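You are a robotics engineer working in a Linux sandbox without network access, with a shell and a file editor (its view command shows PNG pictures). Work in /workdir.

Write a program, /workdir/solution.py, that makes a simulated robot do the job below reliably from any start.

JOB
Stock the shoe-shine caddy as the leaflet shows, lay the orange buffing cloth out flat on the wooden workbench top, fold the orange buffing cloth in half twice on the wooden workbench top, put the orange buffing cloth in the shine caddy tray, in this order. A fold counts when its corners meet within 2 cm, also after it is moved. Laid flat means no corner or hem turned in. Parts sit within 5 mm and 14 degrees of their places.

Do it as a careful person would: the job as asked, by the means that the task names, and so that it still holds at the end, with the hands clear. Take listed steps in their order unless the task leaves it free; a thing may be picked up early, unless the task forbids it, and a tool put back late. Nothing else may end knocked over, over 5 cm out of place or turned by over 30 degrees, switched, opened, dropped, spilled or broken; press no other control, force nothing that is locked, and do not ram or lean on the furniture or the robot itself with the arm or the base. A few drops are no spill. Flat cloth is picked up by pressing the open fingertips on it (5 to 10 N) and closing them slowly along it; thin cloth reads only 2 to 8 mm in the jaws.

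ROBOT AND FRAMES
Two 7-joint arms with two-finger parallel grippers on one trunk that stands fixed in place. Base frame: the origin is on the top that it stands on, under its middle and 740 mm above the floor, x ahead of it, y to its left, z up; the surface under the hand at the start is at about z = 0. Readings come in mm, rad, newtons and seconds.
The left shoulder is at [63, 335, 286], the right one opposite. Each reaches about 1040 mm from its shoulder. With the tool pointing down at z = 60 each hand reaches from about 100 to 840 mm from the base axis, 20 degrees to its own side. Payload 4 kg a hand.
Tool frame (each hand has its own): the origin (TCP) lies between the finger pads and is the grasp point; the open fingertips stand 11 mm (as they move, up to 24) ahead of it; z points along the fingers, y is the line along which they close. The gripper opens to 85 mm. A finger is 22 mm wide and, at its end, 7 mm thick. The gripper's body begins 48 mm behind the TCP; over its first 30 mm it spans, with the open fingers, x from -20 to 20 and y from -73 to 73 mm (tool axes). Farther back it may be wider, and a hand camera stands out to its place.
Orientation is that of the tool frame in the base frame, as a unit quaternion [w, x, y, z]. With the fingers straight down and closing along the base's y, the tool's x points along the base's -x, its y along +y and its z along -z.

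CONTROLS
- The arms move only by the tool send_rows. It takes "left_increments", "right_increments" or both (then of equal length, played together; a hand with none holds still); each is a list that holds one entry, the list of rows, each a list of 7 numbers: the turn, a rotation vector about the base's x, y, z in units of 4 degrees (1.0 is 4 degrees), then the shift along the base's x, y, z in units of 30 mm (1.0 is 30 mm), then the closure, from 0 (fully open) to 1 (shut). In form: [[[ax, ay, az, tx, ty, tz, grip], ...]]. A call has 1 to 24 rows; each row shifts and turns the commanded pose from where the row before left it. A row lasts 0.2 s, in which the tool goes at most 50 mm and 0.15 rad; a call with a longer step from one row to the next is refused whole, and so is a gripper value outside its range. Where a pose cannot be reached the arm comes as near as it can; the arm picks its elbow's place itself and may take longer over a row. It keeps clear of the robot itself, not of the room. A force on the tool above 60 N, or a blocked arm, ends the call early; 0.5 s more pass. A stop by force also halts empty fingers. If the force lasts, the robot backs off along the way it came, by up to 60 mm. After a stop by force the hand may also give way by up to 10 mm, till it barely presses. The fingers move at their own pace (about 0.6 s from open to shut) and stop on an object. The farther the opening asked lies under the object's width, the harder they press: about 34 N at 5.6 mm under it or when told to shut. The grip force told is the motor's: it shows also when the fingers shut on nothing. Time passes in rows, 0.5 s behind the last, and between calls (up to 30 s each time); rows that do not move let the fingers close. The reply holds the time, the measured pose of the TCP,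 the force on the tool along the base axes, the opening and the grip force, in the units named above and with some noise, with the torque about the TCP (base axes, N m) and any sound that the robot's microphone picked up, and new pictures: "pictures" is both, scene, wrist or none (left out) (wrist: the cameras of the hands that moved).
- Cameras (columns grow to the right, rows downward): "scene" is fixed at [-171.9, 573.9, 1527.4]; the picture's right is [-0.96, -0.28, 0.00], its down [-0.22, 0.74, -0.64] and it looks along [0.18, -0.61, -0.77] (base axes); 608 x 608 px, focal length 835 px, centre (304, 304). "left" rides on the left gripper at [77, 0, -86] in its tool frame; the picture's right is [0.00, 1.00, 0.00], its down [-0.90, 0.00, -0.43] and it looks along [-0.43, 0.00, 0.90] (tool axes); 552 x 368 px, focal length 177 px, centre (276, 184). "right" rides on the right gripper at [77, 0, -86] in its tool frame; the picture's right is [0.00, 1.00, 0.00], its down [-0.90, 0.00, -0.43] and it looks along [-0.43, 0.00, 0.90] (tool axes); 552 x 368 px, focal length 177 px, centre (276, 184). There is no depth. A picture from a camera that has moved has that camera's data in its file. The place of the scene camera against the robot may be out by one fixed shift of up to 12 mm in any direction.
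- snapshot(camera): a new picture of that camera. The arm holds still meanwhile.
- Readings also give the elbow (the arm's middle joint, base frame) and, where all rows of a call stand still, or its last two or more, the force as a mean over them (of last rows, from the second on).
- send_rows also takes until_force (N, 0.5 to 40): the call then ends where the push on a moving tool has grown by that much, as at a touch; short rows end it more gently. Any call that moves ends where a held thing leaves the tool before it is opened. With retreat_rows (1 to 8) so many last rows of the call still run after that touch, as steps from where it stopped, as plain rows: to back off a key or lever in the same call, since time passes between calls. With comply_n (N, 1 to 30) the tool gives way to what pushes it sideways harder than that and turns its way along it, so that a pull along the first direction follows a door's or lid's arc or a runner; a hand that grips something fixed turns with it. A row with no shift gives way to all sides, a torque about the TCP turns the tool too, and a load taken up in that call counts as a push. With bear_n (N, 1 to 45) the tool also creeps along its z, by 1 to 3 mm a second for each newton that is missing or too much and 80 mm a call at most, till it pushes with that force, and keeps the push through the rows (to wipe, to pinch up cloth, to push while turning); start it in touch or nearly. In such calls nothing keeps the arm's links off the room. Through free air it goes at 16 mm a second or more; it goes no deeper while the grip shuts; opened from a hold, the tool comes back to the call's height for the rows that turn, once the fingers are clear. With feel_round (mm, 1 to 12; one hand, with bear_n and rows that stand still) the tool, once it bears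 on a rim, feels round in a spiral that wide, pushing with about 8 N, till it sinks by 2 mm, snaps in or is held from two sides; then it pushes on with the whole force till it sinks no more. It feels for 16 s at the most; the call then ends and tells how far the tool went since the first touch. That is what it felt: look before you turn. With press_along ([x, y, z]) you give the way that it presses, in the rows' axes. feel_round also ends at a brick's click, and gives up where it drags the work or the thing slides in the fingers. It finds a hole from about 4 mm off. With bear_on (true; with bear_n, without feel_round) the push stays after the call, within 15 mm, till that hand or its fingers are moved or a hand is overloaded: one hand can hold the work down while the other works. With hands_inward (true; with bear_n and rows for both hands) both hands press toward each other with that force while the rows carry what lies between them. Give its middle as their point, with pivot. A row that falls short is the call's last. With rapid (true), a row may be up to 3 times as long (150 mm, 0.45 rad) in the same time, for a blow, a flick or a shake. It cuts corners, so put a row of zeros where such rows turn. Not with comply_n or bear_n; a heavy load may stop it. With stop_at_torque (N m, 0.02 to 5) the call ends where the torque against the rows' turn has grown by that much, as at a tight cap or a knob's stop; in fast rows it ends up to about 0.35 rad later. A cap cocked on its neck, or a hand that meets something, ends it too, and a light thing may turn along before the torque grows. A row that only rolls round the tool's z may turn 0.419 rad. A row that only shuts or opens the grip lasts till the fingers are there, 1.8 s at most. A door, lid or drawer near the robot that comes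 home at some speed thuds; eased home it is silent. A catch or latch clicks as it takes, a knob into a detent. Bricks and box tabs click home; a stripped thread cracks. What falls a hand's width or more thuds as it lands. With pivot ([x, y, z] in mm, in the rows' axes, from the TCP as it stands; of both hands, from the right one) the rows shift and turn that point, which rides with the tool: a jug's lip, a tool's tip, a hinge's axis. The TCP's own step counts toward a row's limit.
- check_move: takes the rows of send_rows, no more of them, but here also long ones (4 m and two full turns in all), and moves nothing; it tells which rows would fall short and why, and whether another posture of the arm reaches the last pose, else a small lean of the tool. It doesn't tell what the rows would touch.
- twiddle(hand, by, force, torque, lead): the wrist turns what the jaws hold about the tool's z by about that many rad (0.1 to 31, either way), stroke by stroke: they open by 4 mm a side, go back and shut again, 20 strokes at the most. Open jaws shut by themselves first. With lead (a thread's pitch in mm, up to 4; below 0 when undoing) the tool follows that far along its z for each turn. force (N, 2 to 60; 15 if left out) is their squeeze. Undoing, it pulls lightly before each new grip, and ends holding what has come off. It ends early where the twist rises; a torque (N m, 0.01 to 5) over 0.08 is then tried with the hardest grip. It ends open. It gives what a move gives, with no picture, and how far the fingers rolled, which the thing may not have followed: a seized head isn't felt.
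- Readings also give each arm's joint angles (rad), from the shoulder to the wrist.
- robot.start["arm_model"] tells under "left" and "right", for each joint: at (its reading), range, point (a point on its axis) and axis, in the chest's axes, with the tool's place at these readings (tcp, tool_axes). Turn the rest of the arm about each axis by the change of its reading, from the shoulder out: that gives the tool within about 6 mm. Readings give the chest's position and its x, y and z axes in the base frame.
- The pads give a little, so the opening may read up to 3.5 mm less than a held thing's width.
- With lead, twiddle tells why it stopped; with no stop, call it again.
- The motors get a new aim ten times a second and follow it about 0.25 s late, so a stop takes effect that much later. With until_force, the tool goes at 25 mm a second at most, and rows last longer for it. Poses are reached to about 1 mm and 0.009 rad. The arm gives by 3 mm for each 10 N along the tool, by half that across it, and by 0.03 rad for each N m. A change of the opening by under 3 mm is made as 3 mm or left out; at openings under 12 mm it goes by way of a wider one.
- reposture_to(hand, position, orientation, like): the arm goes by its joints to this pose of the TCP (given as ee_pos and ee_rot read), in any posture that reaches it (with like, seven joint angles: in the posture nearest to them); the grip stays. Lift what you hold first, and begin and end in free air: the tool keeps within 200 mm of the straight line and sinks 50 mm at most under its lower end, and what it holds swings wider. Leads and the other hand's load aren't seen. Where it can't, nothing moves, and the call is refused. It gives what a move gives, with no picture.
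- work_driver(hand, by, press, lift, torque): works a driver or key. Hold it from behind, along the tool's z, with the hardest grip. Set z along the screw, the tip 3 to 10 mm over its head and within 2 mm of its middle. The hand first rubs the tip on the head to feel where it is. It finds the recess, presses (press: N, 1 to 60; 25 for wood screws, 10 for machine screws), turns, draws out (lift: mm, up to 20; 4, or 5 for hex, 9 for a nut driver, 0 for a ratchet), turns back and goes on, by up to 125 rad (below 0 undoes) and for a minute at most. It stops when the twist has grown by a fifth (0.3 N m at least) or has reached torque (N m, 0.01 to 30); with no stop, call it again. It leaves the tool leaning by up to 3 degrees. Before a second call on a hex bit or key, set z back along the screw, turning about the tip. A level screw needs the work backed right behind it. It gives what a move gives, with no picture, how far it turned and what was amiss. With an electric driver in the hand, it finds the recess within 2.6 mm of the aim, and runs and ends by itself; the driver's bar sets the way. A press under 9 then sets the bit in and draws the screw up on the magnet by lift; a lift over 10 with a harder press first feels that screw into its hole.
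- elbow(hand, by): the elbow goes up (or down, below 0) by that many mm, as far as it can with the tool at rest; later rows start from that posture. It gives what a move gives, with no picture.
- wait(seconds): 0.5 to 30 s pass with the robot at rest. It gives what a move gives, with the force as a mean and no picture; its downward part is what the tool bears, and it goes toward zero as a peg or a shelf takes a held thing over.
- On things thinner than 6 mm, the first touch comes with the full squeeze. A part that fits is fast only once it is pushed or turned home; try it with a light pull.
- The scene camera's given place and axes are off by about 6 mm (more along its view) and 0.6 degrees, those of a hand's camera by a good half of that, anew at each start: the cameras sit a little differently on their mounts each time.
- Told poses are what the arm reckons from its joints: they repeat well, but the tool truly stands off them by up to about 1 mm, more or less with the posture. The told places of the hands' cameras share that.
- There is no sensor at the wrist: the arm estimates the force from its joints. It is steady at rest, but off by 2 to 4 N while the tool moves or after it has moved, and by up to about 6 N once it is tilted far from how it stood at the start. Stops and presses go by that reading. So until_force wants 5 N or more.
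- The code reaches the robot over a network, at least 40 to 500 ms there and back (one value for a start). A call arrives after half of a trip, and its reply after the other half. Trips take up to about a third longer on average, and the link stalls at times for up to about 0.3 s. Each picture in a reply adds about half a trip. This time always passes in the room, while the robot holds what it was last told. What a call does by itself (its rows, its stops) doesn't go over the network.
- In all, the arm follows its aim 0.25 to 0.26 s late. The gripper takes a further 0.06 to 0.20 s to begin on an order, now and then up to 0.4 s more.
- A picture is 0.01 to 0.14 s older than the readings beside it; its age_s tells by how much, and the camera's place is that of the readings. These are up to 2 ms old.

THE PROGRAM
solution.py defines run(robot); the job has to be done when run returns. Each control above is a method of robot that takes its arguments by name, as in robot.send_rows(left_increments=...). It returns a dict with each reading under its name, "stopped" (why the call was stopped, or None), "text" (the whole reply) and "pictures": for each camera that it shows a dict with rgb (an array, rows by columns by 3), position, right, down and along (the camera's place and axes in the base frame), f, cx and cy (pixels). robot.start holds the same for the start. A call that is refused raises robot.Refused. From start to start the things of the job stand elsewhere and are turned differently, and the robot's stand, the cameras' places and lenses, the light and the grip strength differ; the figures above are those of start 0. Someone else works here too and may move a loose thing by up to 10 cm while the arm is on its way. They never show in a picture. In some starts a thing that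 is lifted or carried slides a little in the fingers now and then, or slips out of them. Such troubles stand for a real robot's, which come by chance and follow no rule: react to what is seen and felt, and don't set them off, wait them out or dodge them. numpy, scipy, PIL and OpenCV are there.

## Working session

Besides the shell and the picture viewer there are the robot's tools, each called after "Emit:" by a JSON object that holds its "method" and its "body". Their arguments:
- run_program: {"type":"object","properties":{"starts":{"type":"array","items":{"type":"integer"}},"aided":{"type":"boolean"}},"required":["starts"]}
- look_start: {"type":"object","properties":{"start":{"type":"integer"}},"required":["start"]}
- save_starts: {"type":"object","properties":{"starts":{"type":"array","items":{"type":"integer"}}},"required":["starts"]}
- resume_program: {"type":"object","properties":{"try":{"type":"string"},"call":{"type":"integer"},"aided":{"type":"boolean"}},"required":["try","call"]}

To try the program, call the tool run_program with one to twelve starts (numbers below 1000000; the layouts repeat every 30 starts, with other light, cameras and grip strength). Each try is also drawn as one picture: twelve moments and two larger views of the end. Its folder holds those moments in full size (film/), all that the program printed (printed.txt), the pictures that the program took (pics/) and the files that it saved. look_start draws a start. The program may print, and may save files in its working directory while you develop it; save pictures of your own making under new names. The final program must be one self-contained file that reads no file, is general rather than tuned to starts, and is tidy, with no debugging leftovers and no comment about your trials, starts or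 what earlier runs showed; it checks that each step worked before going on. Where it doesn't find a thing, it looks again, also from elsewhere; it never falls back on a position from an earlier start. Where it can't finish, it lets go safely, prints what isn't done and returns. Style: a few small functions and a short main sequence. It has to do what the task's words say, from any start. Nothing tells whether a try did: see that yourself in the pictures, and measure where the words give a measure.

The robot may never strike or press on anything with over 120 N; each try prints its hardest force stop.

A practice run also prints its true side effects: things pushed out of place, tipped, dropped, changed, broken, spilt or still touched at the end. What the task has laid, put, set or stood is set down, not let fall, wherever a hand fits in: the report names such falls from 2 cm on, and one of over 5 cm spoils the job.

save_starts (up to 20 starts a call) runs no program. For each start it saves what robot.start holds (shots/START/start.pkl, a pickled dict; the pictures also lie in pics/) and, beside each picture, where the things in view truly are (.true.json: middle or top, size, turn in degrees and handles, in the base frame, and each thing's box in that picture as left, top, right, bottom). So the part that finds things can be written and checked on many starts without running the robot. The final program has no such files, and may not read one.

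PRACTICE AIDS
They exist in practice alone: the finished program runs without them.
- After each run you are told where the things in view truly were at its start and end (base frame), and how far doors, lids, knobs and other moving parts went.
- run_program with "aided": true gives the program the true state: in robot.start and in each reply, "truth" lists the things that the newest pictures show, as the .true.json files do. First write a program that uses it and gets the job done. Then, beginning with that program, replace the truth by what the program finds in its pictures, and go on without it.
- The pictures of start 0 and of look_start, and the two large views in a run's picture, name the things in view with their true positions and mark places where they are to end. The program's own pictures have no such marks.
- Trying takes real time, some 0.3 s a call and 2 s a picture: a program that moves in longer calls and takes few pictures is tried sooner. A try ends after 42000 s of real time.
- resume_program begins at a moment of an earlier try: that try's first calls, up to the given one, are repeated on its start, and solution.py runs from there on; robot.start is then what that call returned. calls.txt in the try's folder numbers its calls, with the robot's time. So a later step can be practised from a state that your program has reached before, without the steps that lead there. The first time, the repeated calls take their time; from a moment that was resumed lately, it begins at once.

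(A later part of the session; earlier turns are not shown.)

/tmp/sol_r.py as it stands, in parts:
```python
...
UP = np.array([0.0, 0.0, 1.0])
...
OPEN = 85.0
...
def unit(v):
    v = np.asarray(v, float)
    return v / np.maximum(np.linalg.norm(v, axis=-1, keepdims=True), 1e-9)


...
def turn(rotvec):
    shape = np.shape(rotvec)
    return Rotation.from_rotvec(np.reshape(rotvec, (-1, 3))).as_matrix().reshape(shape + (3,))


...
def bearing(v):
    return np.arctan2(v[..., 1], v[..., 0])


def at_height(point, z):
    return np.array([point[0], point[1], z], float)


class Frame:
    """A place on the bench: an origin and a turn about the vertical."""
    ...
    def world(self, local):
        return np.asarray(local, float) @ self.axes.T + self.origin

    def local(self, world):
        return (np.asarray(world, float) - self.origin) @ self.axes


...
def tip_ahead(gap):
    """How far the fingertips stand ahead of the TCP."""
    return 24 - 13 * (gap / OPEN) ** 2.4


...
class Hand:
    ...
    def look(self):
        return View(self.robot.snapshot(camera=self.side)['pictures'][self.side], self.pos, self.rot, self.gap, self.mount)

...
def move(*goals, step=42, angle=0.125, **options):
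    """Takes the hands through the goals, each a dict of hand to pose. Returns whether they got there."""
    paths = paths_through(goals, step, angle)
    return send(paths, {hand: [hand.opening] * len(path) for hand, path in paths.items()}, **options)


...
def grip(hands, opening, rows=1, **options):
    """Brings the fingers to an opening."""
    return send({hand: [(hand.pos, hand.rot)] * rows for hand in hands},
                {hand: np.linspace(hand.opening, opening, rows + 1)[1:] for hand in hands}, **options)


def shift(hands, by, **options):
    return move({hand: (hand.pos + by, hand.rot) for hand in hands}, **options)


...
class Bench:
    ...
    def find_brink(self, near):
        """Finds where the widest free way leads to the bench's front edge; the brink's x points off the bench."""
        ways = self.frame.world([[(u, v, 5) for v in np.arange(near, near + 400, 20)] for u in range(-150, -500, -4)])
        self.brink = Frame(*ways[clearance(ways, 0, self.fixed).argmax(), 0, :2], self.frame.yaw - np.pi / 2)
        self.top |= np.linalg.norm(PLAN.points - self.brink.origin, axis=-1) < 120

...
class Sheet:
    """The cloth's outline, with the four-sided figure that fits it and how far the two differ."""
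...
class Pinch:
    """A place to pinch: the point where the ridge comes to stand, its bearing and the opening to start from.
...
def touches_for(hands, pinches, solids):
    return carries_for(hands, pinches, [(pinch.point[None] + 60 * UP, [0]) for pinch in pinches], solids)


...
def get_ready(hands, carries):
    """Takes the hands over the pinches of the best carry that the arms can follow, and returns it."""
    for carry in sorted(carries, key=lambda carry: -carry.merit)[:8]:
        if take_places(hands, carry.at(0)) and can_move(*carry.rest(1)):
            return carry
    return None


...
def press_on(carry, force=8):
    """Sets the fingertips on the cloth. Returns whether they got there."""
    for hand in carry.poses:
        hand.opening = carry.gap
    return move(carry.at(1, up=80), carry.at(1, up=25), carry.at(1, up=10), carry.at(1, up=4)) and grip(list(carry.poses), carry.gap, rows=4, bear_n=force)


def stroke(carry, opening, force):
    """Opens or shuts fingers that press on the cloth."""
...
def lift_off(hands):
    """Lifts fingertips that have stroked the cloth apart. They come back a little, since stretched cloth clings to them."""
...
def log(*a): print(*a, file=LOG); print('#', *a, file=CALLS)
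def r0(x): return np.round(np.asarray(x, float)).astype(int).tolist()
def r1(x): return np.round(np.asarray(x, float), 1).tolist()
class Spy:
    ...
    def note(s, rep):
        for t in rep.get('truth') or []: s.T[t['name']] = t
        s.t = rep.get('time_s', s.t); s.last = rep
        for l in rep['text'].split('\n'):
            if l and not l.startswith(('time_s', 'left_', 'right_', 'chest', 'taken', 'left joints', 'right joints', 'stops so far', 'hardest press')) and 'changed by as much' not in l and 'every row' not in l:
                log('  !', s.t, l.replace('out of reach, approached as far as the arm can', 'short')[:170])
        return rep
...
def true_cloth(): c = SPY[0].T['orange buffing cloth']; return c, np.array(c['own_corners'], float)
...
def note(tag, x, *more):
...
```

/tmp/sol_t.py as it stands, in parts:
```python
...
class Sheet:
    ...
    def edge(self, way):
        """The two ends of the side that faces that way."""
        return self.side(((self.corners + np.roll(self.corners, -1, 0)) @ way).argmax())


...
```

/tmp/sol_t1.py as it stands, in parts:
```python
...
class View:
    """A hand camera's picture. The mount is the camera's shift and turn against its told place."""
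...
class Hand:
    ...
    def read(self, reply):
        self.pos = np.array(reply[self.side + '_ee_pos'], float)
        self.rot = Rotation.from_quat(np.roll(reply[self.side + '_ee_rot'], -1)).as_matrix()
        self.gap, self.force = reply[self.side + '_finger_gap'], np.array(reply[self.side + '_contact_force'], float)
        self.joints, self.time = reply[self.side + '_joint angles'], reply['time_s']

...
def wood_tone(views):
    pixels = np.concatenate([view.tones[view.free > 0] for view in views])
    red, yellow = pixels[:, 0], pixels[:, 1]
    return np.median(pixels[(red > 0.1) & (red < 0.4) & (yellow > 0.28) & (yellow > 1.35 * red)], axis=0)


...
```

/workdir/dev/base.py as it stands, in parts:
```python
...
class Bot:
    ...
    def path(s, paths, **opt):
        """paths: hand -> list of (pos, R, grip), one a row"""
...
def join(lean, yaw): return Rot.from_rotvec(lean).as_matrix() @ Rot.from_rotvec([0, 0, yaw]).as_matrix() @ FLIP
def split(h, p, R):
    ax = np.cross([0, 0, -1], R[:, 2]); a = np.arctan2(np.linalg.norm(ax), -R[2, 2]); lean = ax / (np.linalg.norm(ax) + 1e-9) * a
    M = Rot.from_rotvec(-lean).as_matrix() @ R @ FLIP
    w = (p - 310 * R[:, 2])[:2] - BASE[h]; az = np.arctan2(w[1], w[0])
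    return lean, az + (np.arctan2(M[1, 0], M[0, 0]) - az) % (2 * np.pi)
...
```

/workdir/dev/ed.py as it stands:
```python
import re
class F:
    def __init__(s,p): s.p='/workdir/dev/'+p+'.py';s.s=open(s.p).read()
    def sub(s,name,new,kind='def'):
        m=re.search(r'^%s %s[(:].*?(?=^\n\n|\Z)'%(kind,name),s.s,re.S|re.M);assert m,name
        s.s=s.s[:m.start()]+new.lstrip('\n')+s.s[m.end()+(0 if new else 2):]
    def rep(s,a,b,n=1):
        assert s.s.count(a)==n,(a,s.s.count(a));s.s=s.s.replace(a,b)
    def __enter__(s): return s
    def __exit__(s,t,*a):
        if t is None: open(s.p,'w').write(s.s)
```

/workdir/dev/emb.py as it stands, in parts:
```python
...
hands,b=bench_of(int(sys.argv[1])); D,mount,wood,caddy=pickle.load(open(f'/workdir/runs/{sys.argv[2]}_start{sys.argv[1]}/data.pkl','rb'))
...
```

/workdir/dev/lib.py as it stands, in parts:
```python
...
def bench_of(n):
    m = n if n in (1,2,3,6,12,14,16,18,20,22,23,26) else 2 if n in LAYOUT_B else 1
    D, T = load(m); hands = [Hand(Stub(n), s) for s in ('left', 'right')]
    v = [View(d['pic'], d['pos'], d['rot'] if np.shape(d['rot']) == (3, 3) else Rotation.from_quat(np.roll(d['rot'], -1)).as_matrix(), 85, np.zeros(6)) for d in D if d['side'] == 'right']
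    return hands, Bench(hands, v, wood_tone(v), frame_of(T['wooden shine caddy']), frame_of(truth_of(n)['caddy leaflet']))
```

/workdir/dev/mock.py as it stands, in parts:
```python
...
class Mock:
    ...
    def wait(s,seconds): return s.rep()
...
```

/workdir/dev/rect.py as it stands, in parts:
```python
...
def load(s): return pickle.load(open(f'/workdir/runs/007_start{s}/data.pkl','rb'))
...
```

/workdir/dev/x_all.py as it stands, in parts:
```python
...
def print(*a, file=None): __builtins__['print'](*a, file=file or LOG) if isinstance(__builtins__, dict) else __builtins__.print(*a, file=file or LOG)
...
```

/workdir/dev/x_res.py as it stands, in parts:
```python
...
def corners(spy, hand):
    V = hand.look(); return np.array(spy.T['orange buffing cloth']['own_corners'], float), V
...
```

View /tmp/g1.png

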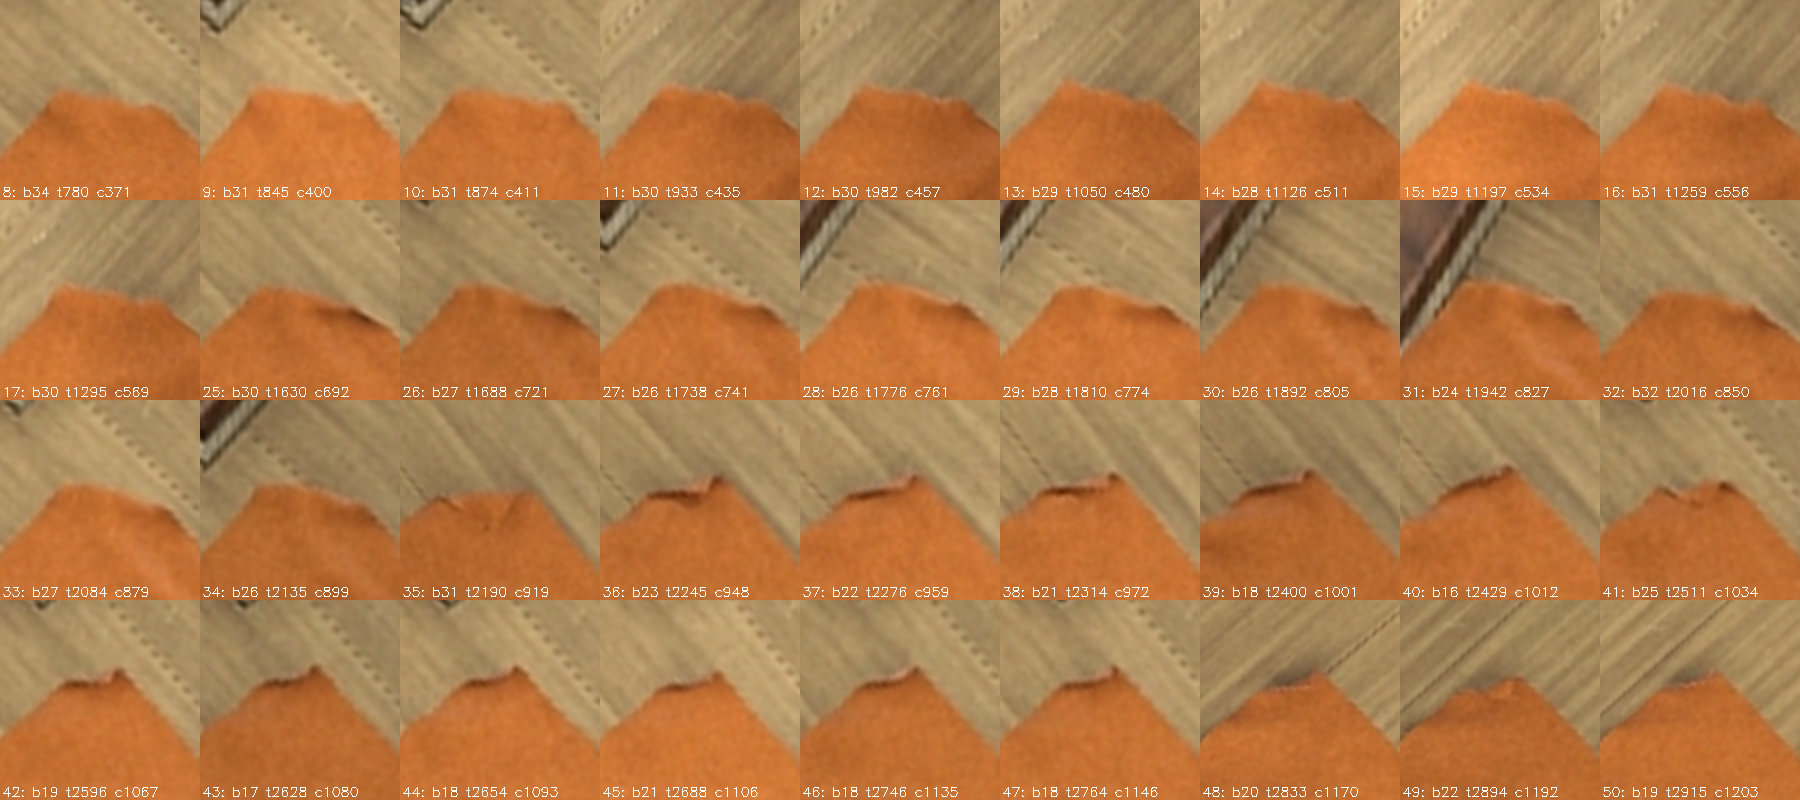

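```bash
cd /workdir/dev; cat emb.py x_try.py mkr.sh mka.sh mkf.sh x_spy.py x_all.py t_res.py; sed -n '/^class Bench/,/^class Kind/p' p3_find.py; sed -n '/^def survey/,/^def /p' p*.py
```

```text
# emb.py N -> x_emb.py : bench of start N for resumed runs
from lib import *
import zlib,base64
hands,b=bench_of(int(sys.argv[1])); D,mount,wood,caddy=pickle.load(open(f'/workdir/runs/{sys.argv[2]}_start{sys.argv[1]}/data.pkl','rb'))
d=dict(wood=wood,caddy=caddy,mount=mount,top=b.top,middle=b.middle,fixed=[(s.centre,s.half,s.axes) if isinstance(s,Solid) else s.nearness>999 for s in b.fixed],model=hands[0].robot.start['arm_model'])
open('x_emb.py','w').write('''
def resumed(robot):
    import zlib, base64
    d = pickle.loads(zlib.decompress(base64.b64decode(%r))); spy = Spy(robot); spy.start = {'arm_model': d['model'], **spy.start}
    if 'left_ee_pos' not in spy.start: spy.start.update(spy.wait(seconds=0.5))
    hands = [Hand(spy, s) for s in ('left', 'right')]; hands[1].mount = d['mount']; b = Bench.__new__(Bench)
    for h in hands: h.opening = h.gap if h.gap > 20 else 0
    b.wood, b.caddy, b.top, b.middle = d['wood'], Frame(*d['caddy']), d['top'], d['middle']; b.fixed = [Solid(*s) if isinstance(s, tuple) else Heap(s) for s in d['fixed']]
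    b.furnish(Frame(*b.caddy.world([170, 345, 0])[:2], b.caddy.yaw), [Part(k, b.caddy.world(k.well), UP) for k in KINDS]); CTX.update(hands=hands, bench=b); LIMIT[0] = 1e9
    return spy, hands, b
def vary(): pass
def run(robot):
    import traceback
    try: trial(*resumed(robot))
    except Exception: log(traceback.format_exc()[-500:])
    dump()
'''%base64.b64encode(zlib.compress(pickle.dumps(d))))
def trial(spy, hands, bench):
    bench.frame = bench.caddy; bench.find_brink(-207); measure_brink(hands, bench)
    sheet = find_cloth(hands, bench, bench.middle); note('f1', sheet, bench.brink); STAGE[0] = 'f2'
    hems = unit(at_height(true_cloth()[1].mean(0) - sheet.middle, 0))
    stow(hands, bench, *fold_again(hands, bench, sheet, hems))
cd /workdir/dev; ./mk.sh p0_head p1_view p2_arm p3_find p4_stock p4b_leaflet p5_cloth x_spy x_note x_emb x_try
cd /workdir/dev; ./mk.sh p0_head p1_view p2_arm p3_find p4_stock p4b_leaflet p5_cloth p6_main x_spy x_note x_all
#!/bin/bash
# the clean build
cd /workdir/dev; cat p0_head.py p1_view.py p2_arm.py p3_find.py p4_stock.py p4b_leaflet.py p5_cloth.py p6_main.py | grep -vE "^\s*note\(" | python3 -c "
import re,sys; sys.stdout.write(re.sub(r'\n{4,}', '\n\n\n', sys.stdin.read()))" > ../solution.py; python3 -m py_compile ../solution.py; wc -l ../solution.py; date


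# ---- dev only: truth bookkeeping, logging
import pickle, sys
LOG = open('log.txt', 'w', buffering=1); CALLS = open('moves.txt', 'w', buffering=1); SPY = []; DATA = []; LIMIT = [2800]
def log(*a): print(*a, file=LOG); print('#', *a, file=CALLS)
def r0(x): return np.round(np.asarray(x, float)).astype(int).tolist()
def r1(x): return np.round(np.asarray(x, float), 1).tolist()
class Spy:
    def __init__(s, robot):
        s.r = robot; s.start = robot.start; s.Refused = robot.Refused; s.T = {}; s.t = 0; s.n = 0; s.note(robot.start); SPY.append(s)
    def note(s, rep):
        for t in rep.get('truth') or []: s.T[t['name']] = t
        s.t = rep.get('time_s', s.t); s.last = rep
        for l in rep['text'].split('\n'):
            if l and not l.startswith(('time_s', 'left_', 'right_', 'chest', 'taken', 'left joints', 'right joints', 'stops so far', 'hardest press')) and 'changed by as much' not in l and 'every row' not in l:
                log('  !', s.t, l.replace('out of reach, approached as far as the arm can', 'short')[:170])
        return rep
    def __getattr__(s, name):
        def call(**k):
            try: rep = s.note(getattr(s.r, name)(**k))
            except s.Refused as e: log('  ! refused', name, str(e)[:150]); raise
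            if s.t > LIMIT[0]: raise RuntimeError('dev time limit')
            s.n += 1; f = sys._getframe(1); who = []
            while f and len(who) < 2:
                if f.f_code.co_name not in ('send', 'move', 'grip', 'shift', '<listcomp>', '<genexpr>'): who.append(f.f_code.co_name)
                f = f.f_back
            hs = [h for h in ('left', 'right') if (h + '_increments' in k or k.get('hand') == h) and h + '_ee_pos' in rep]
            print(s.n, s.t, '<'.join(who), name[:4], {a: b for a, b in k.items() if np.isscalar(b) and a != 'hand'} or '', 'STOP' if rep.get('stopped') else '',
                  *[f"{h[0]}{r1(rep[h + '_ee_pos'])} F{r0(rep[h + '_contact_force'])} g{rep[h + '_finger_gap']} q{r1(rep[h + '_joint angles'])}" for h in hs], file=CALLS)
            return rep
        return call
TRUE = dict(zip([k.name for k in KINDS], ('black polish tin', 'tan polish tin', 'leather cream bottle', 'polish dauber')))
def part_error(p):
    if p is None: return None
    t = SPY[0].T.get(TRUE[p.kind.name]); c = p.at(p.kind.length / 2); tilt = round(float(np.degrees(arccos(p.axis[2]))))
    return (p.kind.name[:3], r1(c - t['centre']), tilt, t['tilt']) if t else (p.kind.name[:3], r0(c), tilt)
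def note_stock(tag, *a):
    spy = SPY[0]
    if tag in ('parts', 'close', 'near', 'held'):
        log(tag, round(spy.t), *[part_error(p) for p in a[0]], r1(np.multiply(a[2:], 100)) or '')
        DATA.append(dict(tag=tag, t=spy.t, parts=[p and (p.kind.name, p.foot, p.axis) for p in a[0]], T=dict(spy.T), views=[(v.picture, v.pos, v.rot, v.gap) for v in a[1]]))
    elif tag == 'plan': log(' plan', round(spy.t), r0(np.degrees(a[0][:2])), a[0][2], 'take z', r1(a[1][1][:, 2]), 'give z', r1(a[2][1][:, 2]), 'y', r1(a[2][1][:, 1]), 'high', r0(a[3][0][0][2]))
    else: log(' ', tag, round(spy.t), r1(a[0]))

_run, _survey = run, survey
def survey(hands): b = _survey(hands); CTX.update(hands=hands, bench=b, rng=np.random.default_rng(abs(int(b.leaflet.origin @ [10, 70, 0])))); return b
def choose(*a): return a[CTX['rng'].integers(len(a))]
def vary(): pass
def print(*a, file=None): __builtins__['print'](*a, file=file or LOG) if isinstance(__builtins__, dict) else __builtins__.print(*a, file=file or LOG)
def run(robot):
    import traceback
    try: _run(Spy(robot))
    except Exception as e: log('TIME' if 'dev time' in str(e) else traceback.format_exc()[-700:])
    log('end', SPY[0].t); dump()
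_put = put_cloth_away
def put_cloth_away(hands, bench):
    _put(hands, bench); log('DONE', SPY[0].t)
    if SPY[0].t < 1900: _put(hands, bench); log('DONE again', SPY[0].t)
import sys
s=open('/workdir/solution.py').read()+'''
def find_cloth(h,b,g,*a):
    F=Frame(*g[:2],b.caddy.yaw+(0 if STAGE[0]=='f3' else 1.05)); w=150 if STAGE[0]=='flat' and not os.environ.get('SQ') else 75
    C=F.world([[-75,-w,3],[75,-w,3],[75,w,3],[-75,w,3]]); K=[C[0].tolist(),C[0 if w==75 else 3].tolist()]*2
    SPY[0].r.T['orange buffing cloth']['own_corners']=K; h[1].look()
    return Sheet(np.concatenate([np.linspace(C[k-1],C[k],120,endpoint=False) for k in range(4)]))
import os
'''
open('/tmp/sol_r.py','w').write(s); sys.argv=['',1]
exec(open('/workdir/dev/mock.py').read().replace('/workdir/solution.py','/tmp/sol_r.py'))
print('\n'.join(l[:90] for l in open('log.txt').read().split('\n')))
class Bench:
    """What stands on the bench, as solids to keep clear of, and the middle of the room between the caddy and the shirt.

    Its frame is that in which the caddy is first seen, with y toward the wall.
    """

    def __init__(self, hands, views, wood, caddy, leaflet):
        bare = np.max([view.at(coloured(view, wood, 'wood'), PLAN.points) for view in views], axis=0) > 0.6
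        bare = largest_patch(ndimage.binary_opening(bare, iterations=4))
        blue = pooled(views, [coloured(view, wood, 'blue') for view in views], PLAN.points) > 0.3
        (start, near, _), (end, wall, _) = np.percentile(caddy.local(PLAN.points[bare]), [0.05, 99.95], axis=0)
        start = min(start, caddy.local(hands[0].shoulder)[0] - 45)
        self.wood, self.frame, self.caddy = wood, caddy, caddy
        self.top = block(caddy, (start, end), (near, wall), 9).distance(PLAN.points) < 0
        shirt = Heap(largest_patch(ndimage.binary_opening(blue & self.top & ~bare, iterations=3)))
        beyond = [((-2000, 2000), (wall, 2000)), ((min(end, 530) + 20, 2000), (-2000, 2000)),
                  ((-2000, 2000), (-2000, near - 480)), ((-2000, start - 45), (wall - 300, 2000))]
        board, walls = block(caddy, (-120, 230), (-155, 155), 12), [block(caddy, u, v, 2000) for u, v in beyond]
        self.fixed = robot_solids(hands) + [shirt, board] + walls
        for hand in hands:
            hand.walls = walls
        strips = caddy.world([[(u, v, 50) for v in np.arange(wall - 470, wall - 100, 10)] for u in range(-120, -600, -5)])
        width = 5 * len(list(takewhile(lambda strip: shirt.distance(strip).min() > 0, strips)))
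        self.middle = caddy.world([-120 - max(width, 360) / 2, wall - 290, 0])
        self.furnish(leaflet, [])
        self.find_brink(near)

    def find_brink(self, near):
        """Finds where the widest free way leads to the bench's front edge; the brink's x points off the bench."""
        ways = self.frame.world([[(u, v, 5) for v in np.arange(near, near + 400, 20)] for u in range(-150, -500, -4)])
        self.brink = Frame(*ways[clearance(ways, 0, self.fixed).argmax(), 0, :2], self.frame.yaw - np.pi / 2)
        self.top |= np.linalg.norm(PLAN.points - self.brink.origin, axis=-1) < 120

    def part(self, kind):
        return next((part for part in self.parts if part.kind is kind), None)

    def others(self, kind):
        return [part for part in self.parts if part.kind is not kind]

    def furnish(self, leaflet, parts):
        self.leaflet, self.parts = leaflet, parts
        self.steady = self.fixed + [block(self.caddy, *extent) for extent in CADDY]
        self.standing = self.steady + [plate_of(leaflet)]
        self.solids = self.standing + [part.solid() for part in parts]


# ---------------------------------------------------------------- the parts

class Kind:
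def survey(hands):
    """Looks the bench over, finds what stands on it and calibrates the right hand's camera."""
    hand, solids, views = hands[1], robot_solids(hands), []
    move({hand: hand.eased(at_height(hand.pos, 400), hand.rot, solids)[:2] for hand in hands})
    stand_by(hands[0])
    for x, y, yaw in ((300, -620, 1.6), (300, -250, 3.1), (230, -100, 3.1), (480, -420, 2.4), (150, -700, 2.2), (330, 0, 3.8)):
        views.append(look_from(hand, np.array([x, y, 430.0]), yaw, solids, high=True))
        wood = wood_tone(views)
        caddy = len(views) > 2 and find_caddy(views, wood)
        leaflet = caddy and find_leaflet(views, wood, caddy.yaw)
        if leaflet:
            break
    else:
        raise Unfinished('the caddy and the leaflet are not both to be seen')
    hand.mount, caddy, quality = calibrate(caddy_views(hand, caddy, Bench(hands, views, wood, caddy, leaflet).solids), caddy)
    require(quality > 0.3, 'the wells of the caddy are not to be made out')
    for view in views:
        view.remount(hand.mount)
    return Bench(hands, views, wood, caddy, find_leaflet(views, wood, caddy.yaw) or leaflet)


def look_for_caddy(hand, bench):
```

```bash
cd /workdir/dev; cat x_note.py; python3 - <<'E'
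s=open('emb.py').read()
a=s.index('hands,b=bench_of'); z=s.index('\nd=dict')
s=s[:a]+'''n=int(sys.argv[1]); hands,b=bench_of(n%30); R=f'/workdir/runs/{sys.argv[2]}_start{n}'
if os.path.exists(R+'/data.pkl'): D,mount,wood,caddy=pickle.load(open(R+'/data.pkl','rb'))
else:
    V=[]; mount=np.zeros(6); caddy=(*b.caddy.origin[:2],b.caddy.yaw)
    for f in sorted([f for f in glob.glob(R+'/pics/*_right.json') if '/000_' not in f],key=lambda f:int(f.split('/')[-1].split('_')[0]))[:3]:
        p={a:np.array(v) if isinstance(v,list) else v for a,v in json.load(open(f)).items()}; p['rgb']=cv2.imread(f[:-4]+'png')[:,:,::-1].copy()
        rot=np.array([p['right'],p['down'],p['along']]).T@np.array([[0,1,0],[-.903,0,-.43],[-.43,0,.903]]); V.append(View(p,p['position']-rot@[77,0,-86],rot,85,mount))
    wood=wood_tone(V)'''+s[z:]
open('emb.py','w').write(s)
E
python3 emb.py 63 060; ls -la x_emb.py; grep -E "^9(1[5-9]|2[0-2]) " ../runs/060_start63/calls.txt
```

```text
V = {}; NPIC = [0]; STAGE = ['flat']; CTX = {}
def spread_of(K): return round(max(np.linalg.norm(a - b) for a, b in combinations(K, 2)))
def true_cloth(): c = SPY[0].T['orange buffing cloth']; return c, np.array(c['own_corners'], float)
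def keep(v): return (v.picture, v.pos, v.rot, v.gap)
def peek(tag, point, outward, z=55):
    hands, bench = CTX['hands'], CTX['bench']; r = hands[1]; r.opening = OPEN
    pos, rot, room = r.eased(at_height(point - 5 * outward, z), pointing(bearing(-outward), 0.5), bench.solids)
    if room > 5 and travel(r, (pos, rot), bench.solids):
        v = r.look(); DATA.append(dict(tag=tag, t=SPY[0].t, K=true_cloth()[1], views=[keep(v)]))
    rise([r], bench.solids)
def note(tag, x, *more):
    spy = SPY[0]
    if tag in ('parts', 'close', 'near', 'held', 'down', 'felt', 'plan'): return note_stock(tag, x, *more)
    if tag == 'brink': return log(tag, r1(x), r1(more))
    if tag == 'leaflet':
        t = spy.T['caddy leaflet']; f = lambda F: (*r0(F.origin[:2]), r0(np.degrees(wrapped(F.yaw))))
        return log(tag, round(spy.t), 'seen', f(x), 'expected', f(more[0]), 'true', r0(t['centre'][:2]), t['yaw'])
    if tag == 'caddy':
        t = spy.T['wooden shine caddy']; return log(tag, round(spy.t), r1(x.world(WELLS[[0, 3]]) - more[0].world(WELLS[[0, 3]])), round(more[1], 2), r1(x.origin[:2] - t['centre'][:2]))
    if tag == 'at':
        h = CTX['hands'][1]; v = h.look(); K = true_cloth()[1]; DATA.append(dict(tag='at', stage=x, t=spy.t, K=K, views=[keep(v)]))
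        return log('  at', x, r0(more[0].local(h.pos + 24 * h.rot[:, 2])), r0(more[0].local(K)), spread_of(K), h.gap)
    if tag == 'wipe':
        inward, h, n = more; v = h.look() if n else None; c, K = true_cloth(); j = np.linalg.norm(K - x, axis=1).argmin(); q = K[j] - at_height(x, 0)
        DATA.append(dict(tag='wipe%d' % n, t=spy.t, K=K, corner=x, inward=inward, views=[keep(v)] if n else [])); CTX.setdefault('w', []).append(r0([q @ inward, q @ np.cross(UP, inward), q[2]]))
        if n == 2: log('  wipe', h.side[0], j, *CTX.pop('w'), 'gap', h.gap)
        return
    if isinstance(x, Carry):
        hs = list(x.poses); r = CTX['hands'][1]; see = tag != 'open' and (STAGE[0] != 'flat' or tag != 'carry' and CTX.get('share', 0) > 0.55); v = r.look() if see else None; c, K = true_cloth(); tips = np.array([h.pos + tip_ahead(h.gap) * h.rot[:, 2] for h in hs])
        DATA.append(dict(tag=tag, stage=STAGE[0], t=spy.t, K=K, open=c['lies_open'], tips=tips, gaps=[h.gap for h in hs], lane=[*x.lane.origin[:2], x.lane.yaw], V=dict(V), info=getattr(x, 'info', None), views=[keep(v)] if see else []))
        if tag == 'carry': log(f'  carry t{spy.t:.0f}', ''.join(h.side[0] for h in hs), 'lane', r0(CTX['bench'].caddy.local(x.lane.origin)[:2]), r0(np.degrees(wrapped(x.lane.yaw - CTX['bench'].caddy.yaw))), 'm', round(x.merit), *getattr(x, 'info', {}).values(), 'gaps', [h.gap for h in hs])
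        return
    c, K = true_cloth(); NPIC[0] += 1; pic = spy.last['pictures']['right']; r = CTX['hands'][1]; W = View(pic, r.pos, r.rot, r.gap, r.mount)
    DATA.append(dict(tag=tag, t=spy.t, K=K, ring=x.ring, open=c['lies_open'], top=c['top_z'], how=more[0] if tag == 'flat' else tag, V=dict(V), views=[keep(W)]))
    CTX['share'] = x.share; ctr = x.middle; n = 260; k = 1.9 if x.share > 0.35 or tag == 'flat' else 1.1
    I, J = np.meshgrid(np.arange(n), np.arange(n)); X = np.stack([(I - n / 2) * k, (n / 2 - J) * k, I * 0 + 20 * (tag == 'f3')], -1) @ CTX['bench'].caddy.axes.T + ctr
    im = sample(pic['rgb'], W.project(X))[:, :, ::-1].copy()
    for q in (K - ctr) @ CTX['bench'].caddy.axes: cv2.circle(im, (int(round(n / 2 + q[0] / k)), int(round(n / 2 - q[1] / k))), 2, (255, 0, 0), -1)
    cv2.putText(im, f'{NPIC[0]}{more[0] if tag == "flat" else tag} ' + (f'{c["lies_open"]}' if tag in ('flat', 'f1') else f'{spread_of(K)}'), (4, 252), 0, .7, (255, 255, 255), 2); cv2.imwrite(f'top_{NPIC[0]:02d}{tag}.png', im)
    t = f'{NPIC[0]} {more[0] if tag == "flat" else tag} t{spy.t:.0f} share {x.share:.2f} ' + (f'sides {r0(x.sides)} blunt {r0(x.blunt)} rag {x.ragged.max():.0f} ' if x.share > 0.8 or tag != 'flat' else '') + f'| open {c["lies_open"]} top {c["top_z"]:.0f}'
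    if tag == 'flat': log(t, r0(np.linalg.norm(K - np.roll(K, -1, 0), axis=1)), r0(K[:, 2]) if x.share > 0.8 else '')
    else: L = more[0].local(K); log(t, r0(L), 'spread', spread_of(K) if x.share < 0.4 else sorted(round(np.linalg.norm(a - b)) for a, b in combinations(K, 2))[:2])
    vary()
def dump():
    if 'bench' in CTX: b = CTX['bench']; pickle.dump((DATA, CTX['hands'][1].mount, b.wood, [*b.caddy.origin[:2], b.caddy.yaw]), open('data.pkl', 'wb'))
-rw-r--r-- 1 agent agent 10770 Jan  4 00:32 x_emb.py
915 2180.6 s send_rows
916 2183.2 s send_rows
917 2186.1 s reposture_to
918 2189.6 s reposture_to
919 2189.7 s snapshot
920 2192.9 s reposture_to
921 2193.0 s check_move
922 2195.5 s send_rows
```

```bash
cd /workdir/dev; cat > x_try.py <<'E'
def setup(spy, hands, bench):
    bench.frame = bench.caddy; bench.find_brink(-207); h = hands[1]
    h.look(); sheet = find_cloth(hands, bench, at_height(true_cloth()[1].mean(0), 0)); note('flat', sheet, 'F')
    k = sheet.blunt.argmax(); corner = sheet.corners[k]; edge = sheet.ring[np.linalg.norm(sheet.ring - corner, axis=1).argmin()]; out = unit(corner - edge)
    j = np.linalg.norm(true_cloth()[1] - corner, axis=1).argmin(); F = Frame(*edge[:2], bearing(out))
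    c = get_ready(hands, [c for c in touches_for(hands, [Pinch(edge - 55 * out, bearing(out) + np.pi / 2, 80, sweep=-out)], bench.solids) if h in c.poses])
    R = c.poses[h][1][1]; still = c.still[h]; n = [0]
    def see(tag):
        v = h.look(); n[0] += 1; log(n[0], tag, round(spy.t), 'tip', r1(F.local(true_cloth()[1][j])), 'hand', r1(F.local(h.pos + tip_ahead(h.gap) * h.rot[:, 2])), h.gap, r0(h.force))
        cv2.imwrite(f'see_{n[0]:02d}.png', v.picture['rgb'][:, :, ::-1])
    def down(inner, gap, roll, force, y=0):
        rot = turn(roll * np.cross(out, UP)) @ R; c.gap = gap
        c.poses[h][0][1] = F.world([gap / 2 - inner, y, 2 + 11 * abs(R[2, 0])]) - tip_ahead(gap) * rot[:, 2]; c.poses[h][1][1] = rot
        press_on(c, force)
    def view(tag):
        h.opening = OPEN; move({h: (F.world([0, 0, 62]), R)}, step=15); grip([h], OPEN, 2); see(tag)
    return h, c, F, R, see, down, view
def trial(spy, hands, bench):
    h, c, F, R, see, down, view = setup(spy, hands, bench)
    view('start')
    down(55, 0, .05, 6); stroke(c, 56, 6); see('mid'); stroke(c, 82, 6); see('end'); lift_off([h]); view('wiped'); spy.wait(seconds=15); see('+15')
    for force, dwell, x in ((8, 0, 5), (8, 30, 5), (30, 0, -2), (30, 30, -2)):
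        down(50, 0, .05, 6); stroke(c, 50 + x, 6); move({h: (h.pos + tip_ahead(h.opening) * (h.rot - R)[:, 2], R)}, angle=.02, bear_n=6); grip([h], h.opening, 5, bear_n=force, bear_on=True); see('on')
        if dwell: spy.wait(seconds=dwell)
        shift([h], 40 * UP, step=8); view(f'after {force} N {dwell} s')
E
cat mk.sh; bash mkr.sh; cat > t_res2.py <<'E'
import sys
s=open('/workdir/solution.py').read()+'''
def find_cloth(h,b,g,*a):
    D=pickle.load(open('/tmp/un_060_63.pkl','rb')); S=Sheet(D[35]['ring'])
    SPY[0].r.T['orange buffing cloth']['own_corners']=S.corners.tolist(); h[1].look()
    return S
'''
open('/tmp/sol_r.py','w').write(s); sys.argv=['',3]
exec(open('/workdir/dev/mock.py').read().replace('/workdir/solution.py','/tmp/sol_r.py'))
print('\n'.join(l[:120] for l in open('log.txt').read().split('\n')))
E
python3 t_res2.py 2>&1 | tail -22
```

```text
#!/bin/bash
cd /workdir/dev; F=""; for f in "$@"; do F="$F $f.py"; done; cat $F > ../solution.py; python3 -m py_compile ../solution.py; date
calls 48 cpu 1
1 F t0 share 0.80 | open 0.22 top 59 [240, 305, 254, 308] 
1 start 4 tip [30.8, -0.0, 3.0] hand [0.0, 0.0, 51.0] 85.0 [0, 0, 0]
2 mid 7 tip [30.8, -0.0, 3.0] hand [-27.0, -0.0, 7.4] 56.0 [0, 0, 0]
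3 end 8 tip [30.8, -0.0, 3.0] hand [-14.1, -0.0, 8.0] 82.0 [0, 0, 0]
4 wiped 13 tip [30.8, -0.0, 3.0] hand [0.5, 0.0, 51.0] 85.0 [0, 0, 0]
5 +15 14 tip [30.8, -0.0, 3.0] hand [0.5, 0.0, 51.0] 85.0 [0, 0, 0]
6 on 19 tip [30.8, -0.0, 3.0] hand [-22.6, -0.0, 8.7] 55.0 [0, 0, 0]
7 after 8 N 0 s 22 tip [30.8, -0.0, 3.0] hand [1.1, 0.0, 51.1] 85.0 [0, 0, 0]
8 on 27 tip [30.8, -0.0, 3.0] hand [-22.8, 0.0, 10.1] 55.0 [0, 0, 0]
9 after 8 N 30 s 31 tip [30.8, -0.0, 3.0] hand [1.6, -0.0, 51.1] 85.0 [0, 0, 0]
10 on 36 tip [30.8, -0.0, 3.0] hand [-26.5, 0.0, 10.8] 48.0 [0, 0, 0]
11 after 30 N 0 s 39 tip [30.8, -0.0, 3.0] hand [2.2, -0.0, 51.2] 85.0 [0, 0, 0]
12 on 44 tip [30.8, -0.0, 3.0] hand [-26.7, -0.0, 11.9] 48.0 [0, 0, 0]
13 after 30 N 30 s 48 tip [30.8, -0.0, 3.0] hand [2.7, 0.0, 51.3] 85.0 [0, 0, 0]

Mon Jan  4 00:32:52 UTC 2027
```

```bash
cd /workdir/dev; python3 - <<'E'
from ed import F
with F('x_try') as f:
    f.rep("c = get_ready(hands, [c for c in touches_for(hands, [Pinch(edge - 55 * out, bearing(out) + np.pi / 2, 80, sweep=-out)], bench.solids) if h in c.poses])",
          "cs = touches_for(hands, [Pinch(edge - 55 * out, bearing(out) + np.pi / 2, 80, sweep=-out)], bench.solids); log([(round(c.merit), [(g.side, r1(p[1][1][2, 0])) for g, p in c.poses.items()]) for c in cs], r0(edge))\n    c = get_ready(hands, cs); h, = c.poses")
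E
bash mkr.sh; python3 t_res2.py 2>&1 | head -6
```

```text
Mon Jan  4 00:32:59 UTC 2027
calls 48 cpu 1
1 F t0 share 0.80 | open 0.22 top 59 [240, 305, 254, 308] 
[(29, [('left', 0.2)]), (29, [('left', -0.2)]), (50, [('right', 0.0)]), (50, [('right', 0.0)])] [375, -329, 3]
1 start 4 tip [30.8, -0.0, 3.0] hand [0.0, 0.0, 51.0] 85.0 [0, 0, 0]
2 mid 7 tip [30.8, -0.0, 3.0] hand [-27.0, -0.0, 7.4] 56.0 [0, 0, 0]
3 end 8 tip [30.8, -0.0, 3.0] hand [-14.1, -0.0, 8.0] 82.0 [0, 0, 0]
```

Emit:
{"method": "resume_program", "body": {"try": "060_start63", "call": 919, "aided": true}}

```text
start 63: the program ran to its end; ended at 2347 s after 65 calls; force stops 0; side effects: none; picture: runs/061_start63/film.png
truly, at the start (base frame, mm): black polish tin middle [13.0, -775.0, 21.0], turned -149.0 degrees; tan polish tin middle [138.0, -784.0, 19.0], turned -27.0 degrees; leather cream bottle middle [117.0, -712.0, 48.0], turned -90.0 degrees; polish dauber middle [232.0, -752.0, 55.0], turned 76.0 degrees; orange buffing cloth middle [254.0, -198.0, 18.0], its own corners [[209.0, -168.0, 1.0], [153.0, -216.0, 11.0], [315.0, -169.0, 1.0], [297.0, -103.0, 2.0]], 22% lying open; wooden workbench top top [340.0, -340.0, 0.0], turned -90.0 degrees; shine caddy tray top [181.0, -535.0, 18.0], turned -90.0 degrees; caddy leaflet middle [442.0, -398.0, 133.0], turned -90.0 degrees; wooden shine caddy middle [145.0, -535.0, 28.0], turned -90.0 degrees; blue work t-shirt middle [482.0, 143.0, 44.0], its own corners (two of the hem, then the upper outer ends) [[388.0, 135.0, 4.0], [492.0, 162.0, 2.0], [401.0, 14.0, 12.0], [413.0, 202.0, 1.0]], the middle of its top edge [592.0, 111.0, 4.0], 12% lying open; shining board middle [145.0, -590.0, 6.0], turned -90.0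 degrees
truly, at the end (base frame, mm): black polish tin middle [34.0, -460.0, 30.0], turned -37.0 degrees; tan polish tin middle [35.0, -526.0, 30.0], turned 25.0 degrees; leather cream bottle middle [34.0, -579.0, 54.0], turned -90.0 degrees; polish dauber middle [36.0, -622.0, 61.0], turned 35.0 degrees; orange buffing cloth middle [480.0, -222.0, 4.0], its own corners [[533.0, -368.0, 23.0], [367.0, -352.0, 21.0], [347.0, -67.0, 1.0], [558.0, -78.0, 15.0]], 80% lying open; wooden workbench top top [340.0, -340.0, 0.0], turned -90.0 degrees; shine caddy tray top [181.0, -535.0, 18.0], turned -90.0 degrees; wooden shine caddy middle [145.0, -535.0, 28.0], turned -90.0 degrees; shining board middle [145.0, -590.0, 6.0], turned -90.0 degrees; caddy leaflet middle [473.0, -689.0, 133.0], turned -94.0 degrees
```

```bash
cd /workdir/runs/061_start63; cat log.txt | cut -c1-170; cat > /workdir/dev/sees.py <<'E'
import sys,glob,cv2,numpy as np
fs=sorted(glob.glob(f'/workdir/runs/{sys.argv[1]}*/see_*.png')); cols=int(sys.argv[2]); ims=[]
if len(sys.argv)>3: fs=[fs[int(k)-1] for k in sys.argv[3:]]
for f in fs:
    im=cv2.resize(cv2.imread(f)[85:235,176:376],None,fx=2,fy=2,interpolation=cv2.INTER_CUBIC); cv2.putText(im,f[-6:-4],(4,20),0,.7,(255,255,255),2); ims.append(im)
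ims+=[ims[0]*0]*(-len(ims)%cols); cv2.imwrite('/tmp/g1.png',np.vstack([np.hstack(ims[i:i+cols]) for i in range(0,len(ims),cols)]))
E
python3 /workdir/dev/sees.py 061 4 1 2 3 4 6 7 8 9 10 11 12 13
```

```text
1 F t2195 share 0.80 | open 0.8 top 29 [158, 266, 215, 293] 
[(29, [('left', -0.2)]), (29, [('left', 0.2)]), (50, [('right', 0.0)]), (50, [('right', 0.0)])] [377, -331, 3]
1 start 2208 tip [-31.6, 0.6, 8.0] hand [-0.1, -0.1, 51.2] 84.8 [-3, 0, 1]
2 mid 2214 tip [5.9, -0.0, 2.0] hand [-26.8, 0.1, 3.2] 57.1 [-1, 1, 5]
3 end 2216 tip [-5.4, 0.8, 14.0] hand [-14.3, 0.6, 3.0] 82.3 [-2, 0, 4]
4 wiped 2222 tip [-6.1, 0.2, 14.0] hand [0.9, -0.2, 51.0] 85.1 [-1, 0, 0]
5 +15 2238 tip [-6.1, 0.2, 14.0] hand [0.9, -0.2, 51.0] 85.1 [-1, 0, 0]
6 on 2246 tip [16.8, 4.1, 15.0] hand [-23.4, 1.0, 4.4] 56.3 [-1, 2, 8]
7 after 8 N 0 s 2250 tip [-8.3, -0.4, 20.0] hand [1.2, -0.2, 50.6] 85.1 [-2, 0, 3]
8 on 2258 tip [13.3, 3.7, 16.0] hand [-23.6, 0.2, 5.9] 55.7 [-1, 1, 9]
9 after 8 N 30 s 2292 tip [-8.3, -0.4, 20.0] hand [2.0, -0.5, 51.1] 84.8 [-1, 1, 2]
10 on 2301 tip [10.4, 3.9, 17.0] hand [-21.5, 2.0, -3.2] 55.2 [-2, -1, 27]
  ! 2302.6 stopped in row 5 (right hand): the held thing left the tool; the commanded pose is now the measured one
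11 after 30 N 0 s 2305 tip [12.5, 3.0, 19.0] hand [2.4, 0.5, 50.8] 84.8 [-1, -2, 2]
12 on 2313 tip [9.8, 4.7, 22.0] hand [-21.4, 1.0, -3.7] 54.3 [-2, 0, 26]
  ! 2344.9 stopped in row 5 (right hand): the held thing left the tool; the commanded pose is now the measured one
13 after 30 N 30 s 2347 tip [22.7, 6.5, 21.0] hand [2.9, -0.2, 51.3] 84.8 [-3, -1, 2]
```

View /tmp/g1.png

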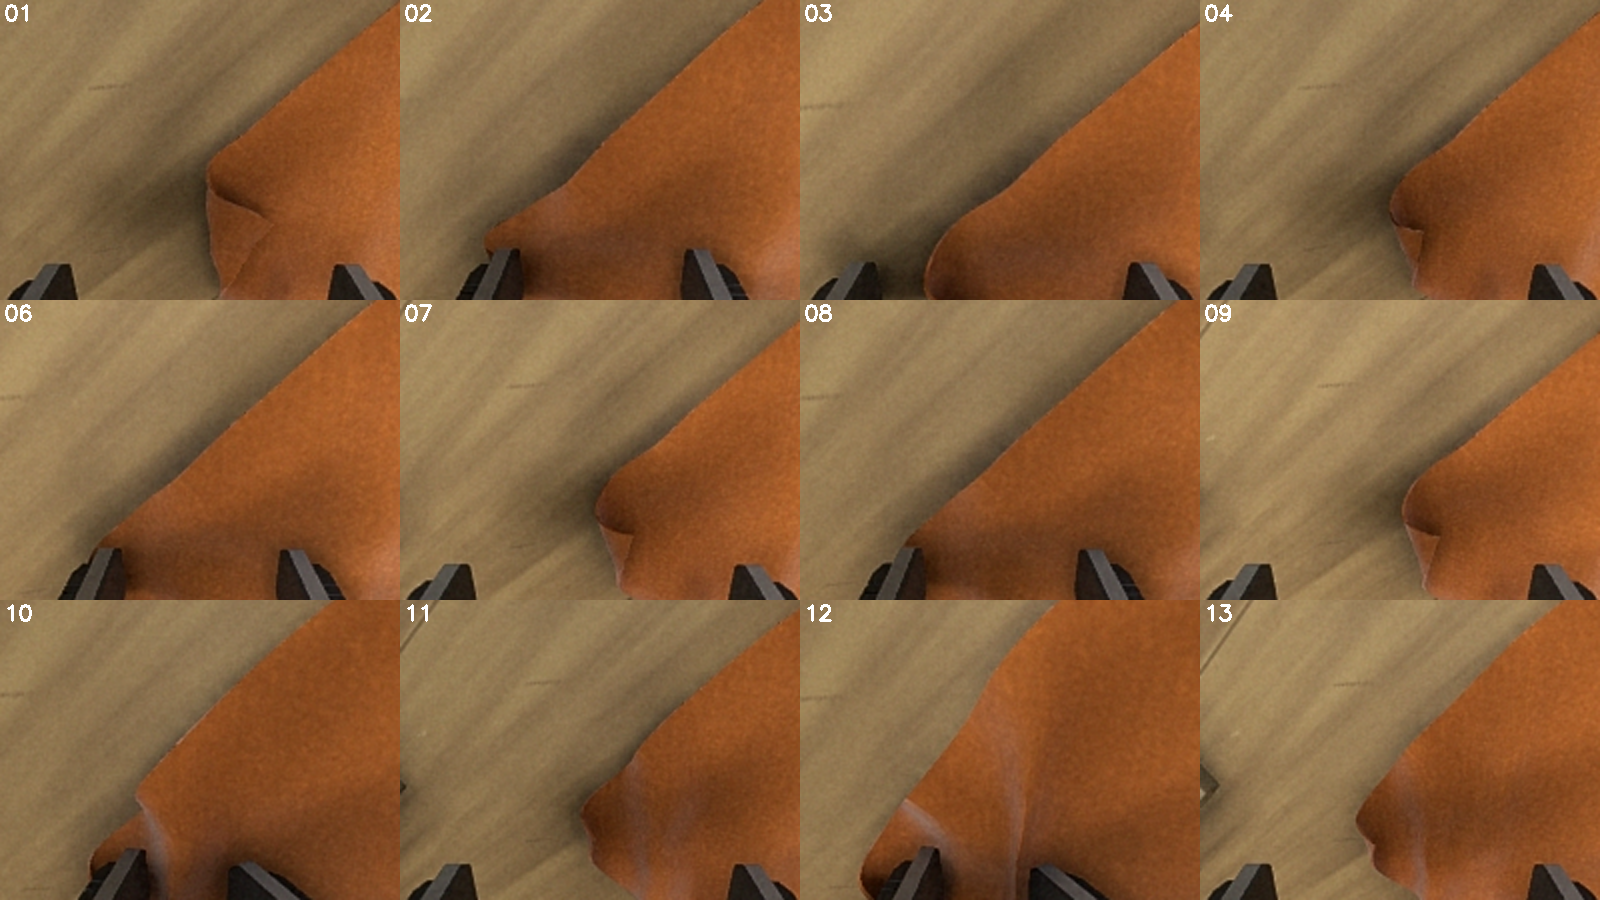

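```bash
cd /workdir/dev; python3 - <<'E'
from ed import F
with F('x_try') as f:
    f.sub('trial','''def trial(spy, hands, bench):
    h, c, F, R, see, down, view = setup(spy, hands, bench)
    down(55, 0, .05, 6); stroke(c, 82, 6); lift_off([h]); view('wiped')
    for outer, inner, by in ((10, 52, 14), (10, 40, 10), (18, 62, 12)):
        down(inner - 31, 0, .05, 6); stroke(c, inner - outer, 6); move({h: (h.pos + tip_ahead(h.opening) * (h.rot - R)[:, 2], R)}, angle=.02, bear_n=8); see('on')
        stroke(c, inner - outer - by, 8); see('ridge'); shift([h], 40 * UP, step=8); view(f'after {outer, inner, by}')
    down(45, 0, .05, 6); stroke(c, 82, 6); lift_off([h]); view('wiped')
''')
E
bash mkr.sh; python3 t_res2.py 2>&1 | tail -3
```

```text
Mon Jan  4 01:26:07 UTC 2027
10 after (18, 62, 12) 34 tip [30.8, -0.0, 3.0] hand [2.2, -0.0, 51.2] 85.0 [0, 0, 0]
11 wiped 42 tip [30.8, -0.0, 3.0] hand [2.7, 0.0, 51.3] 85.0 [0, 0, 0]
```

Emit:
{"method": "resume_program", "body": {"try": "060_start63", "call": 919, "aided": true}}

```text
start 63: the program ran to its end; ended at 2263 s after 57 calls; force stops 0; side effects: none; picture: runs/062_start63/film.png
truly, at the start (base frame, mm): black polish tin middle [13.0, -775.0, 21.0], turned -149.0 degrees; tan polish tin middle [138.0, -784.0, 19.0], turned -27.0 degrees; leather cream bottle middle [117.0, -712.0, 48.0], turned -90.0 degrees; polish dauber middle [232.0, -752.0, 55.0], turned 76.0 degrees; orange buffing cloth middle [254.0, -198.0, 18.0], its own corners [[209.0, -168.0, 1.0], [153.0, -216.0, 11.0], [315.0, -169.0, 1.0], [297.0, -103.0, 2.0]], 22% lying open; wooden workbench top top [340.0, -340.0, 0.0], turned -90.0 degrees; shine caddy tray top [181.0, -535.0, 18.0], turned -90.0 degrees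; caddy leaflet middle [442.0, -398.0, 133.0], turned -90.0 degrees; wooden shine caddy middle [145.0, -535.0, 28.0], turned -90.0 degrees; blue work t-shirt middle [482.0, 143.0, 44.0], its own corners (two of the hem, then the upper outer ends) [[388.0, 135.0, 4.0], [492.0, 162.0, 2.0], [401.0, 14.0, 12.0], [413.0, 202.0, 1.0]], the middle of its top edge [592.0, 111.0, 4.0], 12% lying open; shining board middle [145.0, -590.0, 6.0], turned -90.0 degrees
truly, at the end (base frame, mm): black polish tin middle [34.0, -460.0, 30.0], turned -37.0 degrees; tan polish tin middle [35.0, -526.0, 30.0], turned 25.0 degrees; leather cream bottle middle [34.0, -579.0, 54.0], turned -90.0 degrees; polish dauber middle [36.0, -622.0, 61.0], turned 35.0 degrees; orange buffing cloth middle [472.0, -234.0, 3.0], its own corners [[527.0, -379.0, 24.0], [355.0, -366.0, 30.0], [338.0, -79.0, 1.0], [551.0, -88.0, 15.0]], 81% lying open; wooden workbench top top [340.0, -340.0, 0.0], turned -90.0 degrees; shine caddy tray top [181.0, -535.0, 18.0], turned -90.0 degrees; wooden shine caddy middle [145.0, -535.0, 28.0], turned -90.0 degrees; shining board middle [145.0, -590.0, 6.0], turned -90.0 degrees; caddy leaflet middle [473.0, -689.0, 133.0], turned -94.0 degrees
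```

```bash
cd /workdir/runs/062_start63; tail -n +3 log.txt | cut -c1-170; python3 /workdir/dev/sees.py 062 4
```

```text
1 wiped 2216 tip [4.9, 4.2, 31.0] hand [0.8, -0.6, 50.5] 84.8 [-2, 0, 1]
2 on 2222 tip [35.3, 7.4, 8.0] hand [0.1, 0.5, 4.5] 42.0 [-2, 0, 6]
3 ridge 2224 tip [20.2, 12.2, 20.0] hand [-6.9, 1.2, 3.3] 28.0 [-4, 1, 9]
4 after (10, 52, 14) 2228 tip [9.3, 5.1, 29.0] hand [1.2, -0.1, 51.2] 85.1 [0, 0, 1]
5 on 2234 tip [33.9, 7.6, 8.0] hand [4.8, -0.1, 5.1] 30.5 [-1, 1, 6]
6 ridge 2235 tip [29.5, 6.8, 21.0] hand [0.7, 0.1, 2.9] 20.4 [-2, -1, 7]
7 after (10, 40, 10) 2239 tip [58.2, 8.7, 70.0] hand [1.2, 0.4, 51.6] 85.1 [-1, -1, 1]
8 on 2245 tip [40.7, 5.3, 30.0] hand [-8.6, -0.0, 7.0] 44.0 [-2, 2, 7]
9 ridge 2247 tip [42.9, 5.7, 30.0] hand [-15.1, 0.4, 4.9] 33.3 [-1, 2, 9]
10 after (18, 62, 12) 2250 tip [41.5, 5.9, 30.0] hand [2.3, -0.1, 50.5] 85.1 [-2, 0, 2]
11 wiped 2263 tip [41.5, 5.9, 30.0] hand [2.9, 0.4, 51.2] 85.1 [-2, 1, 2]
```

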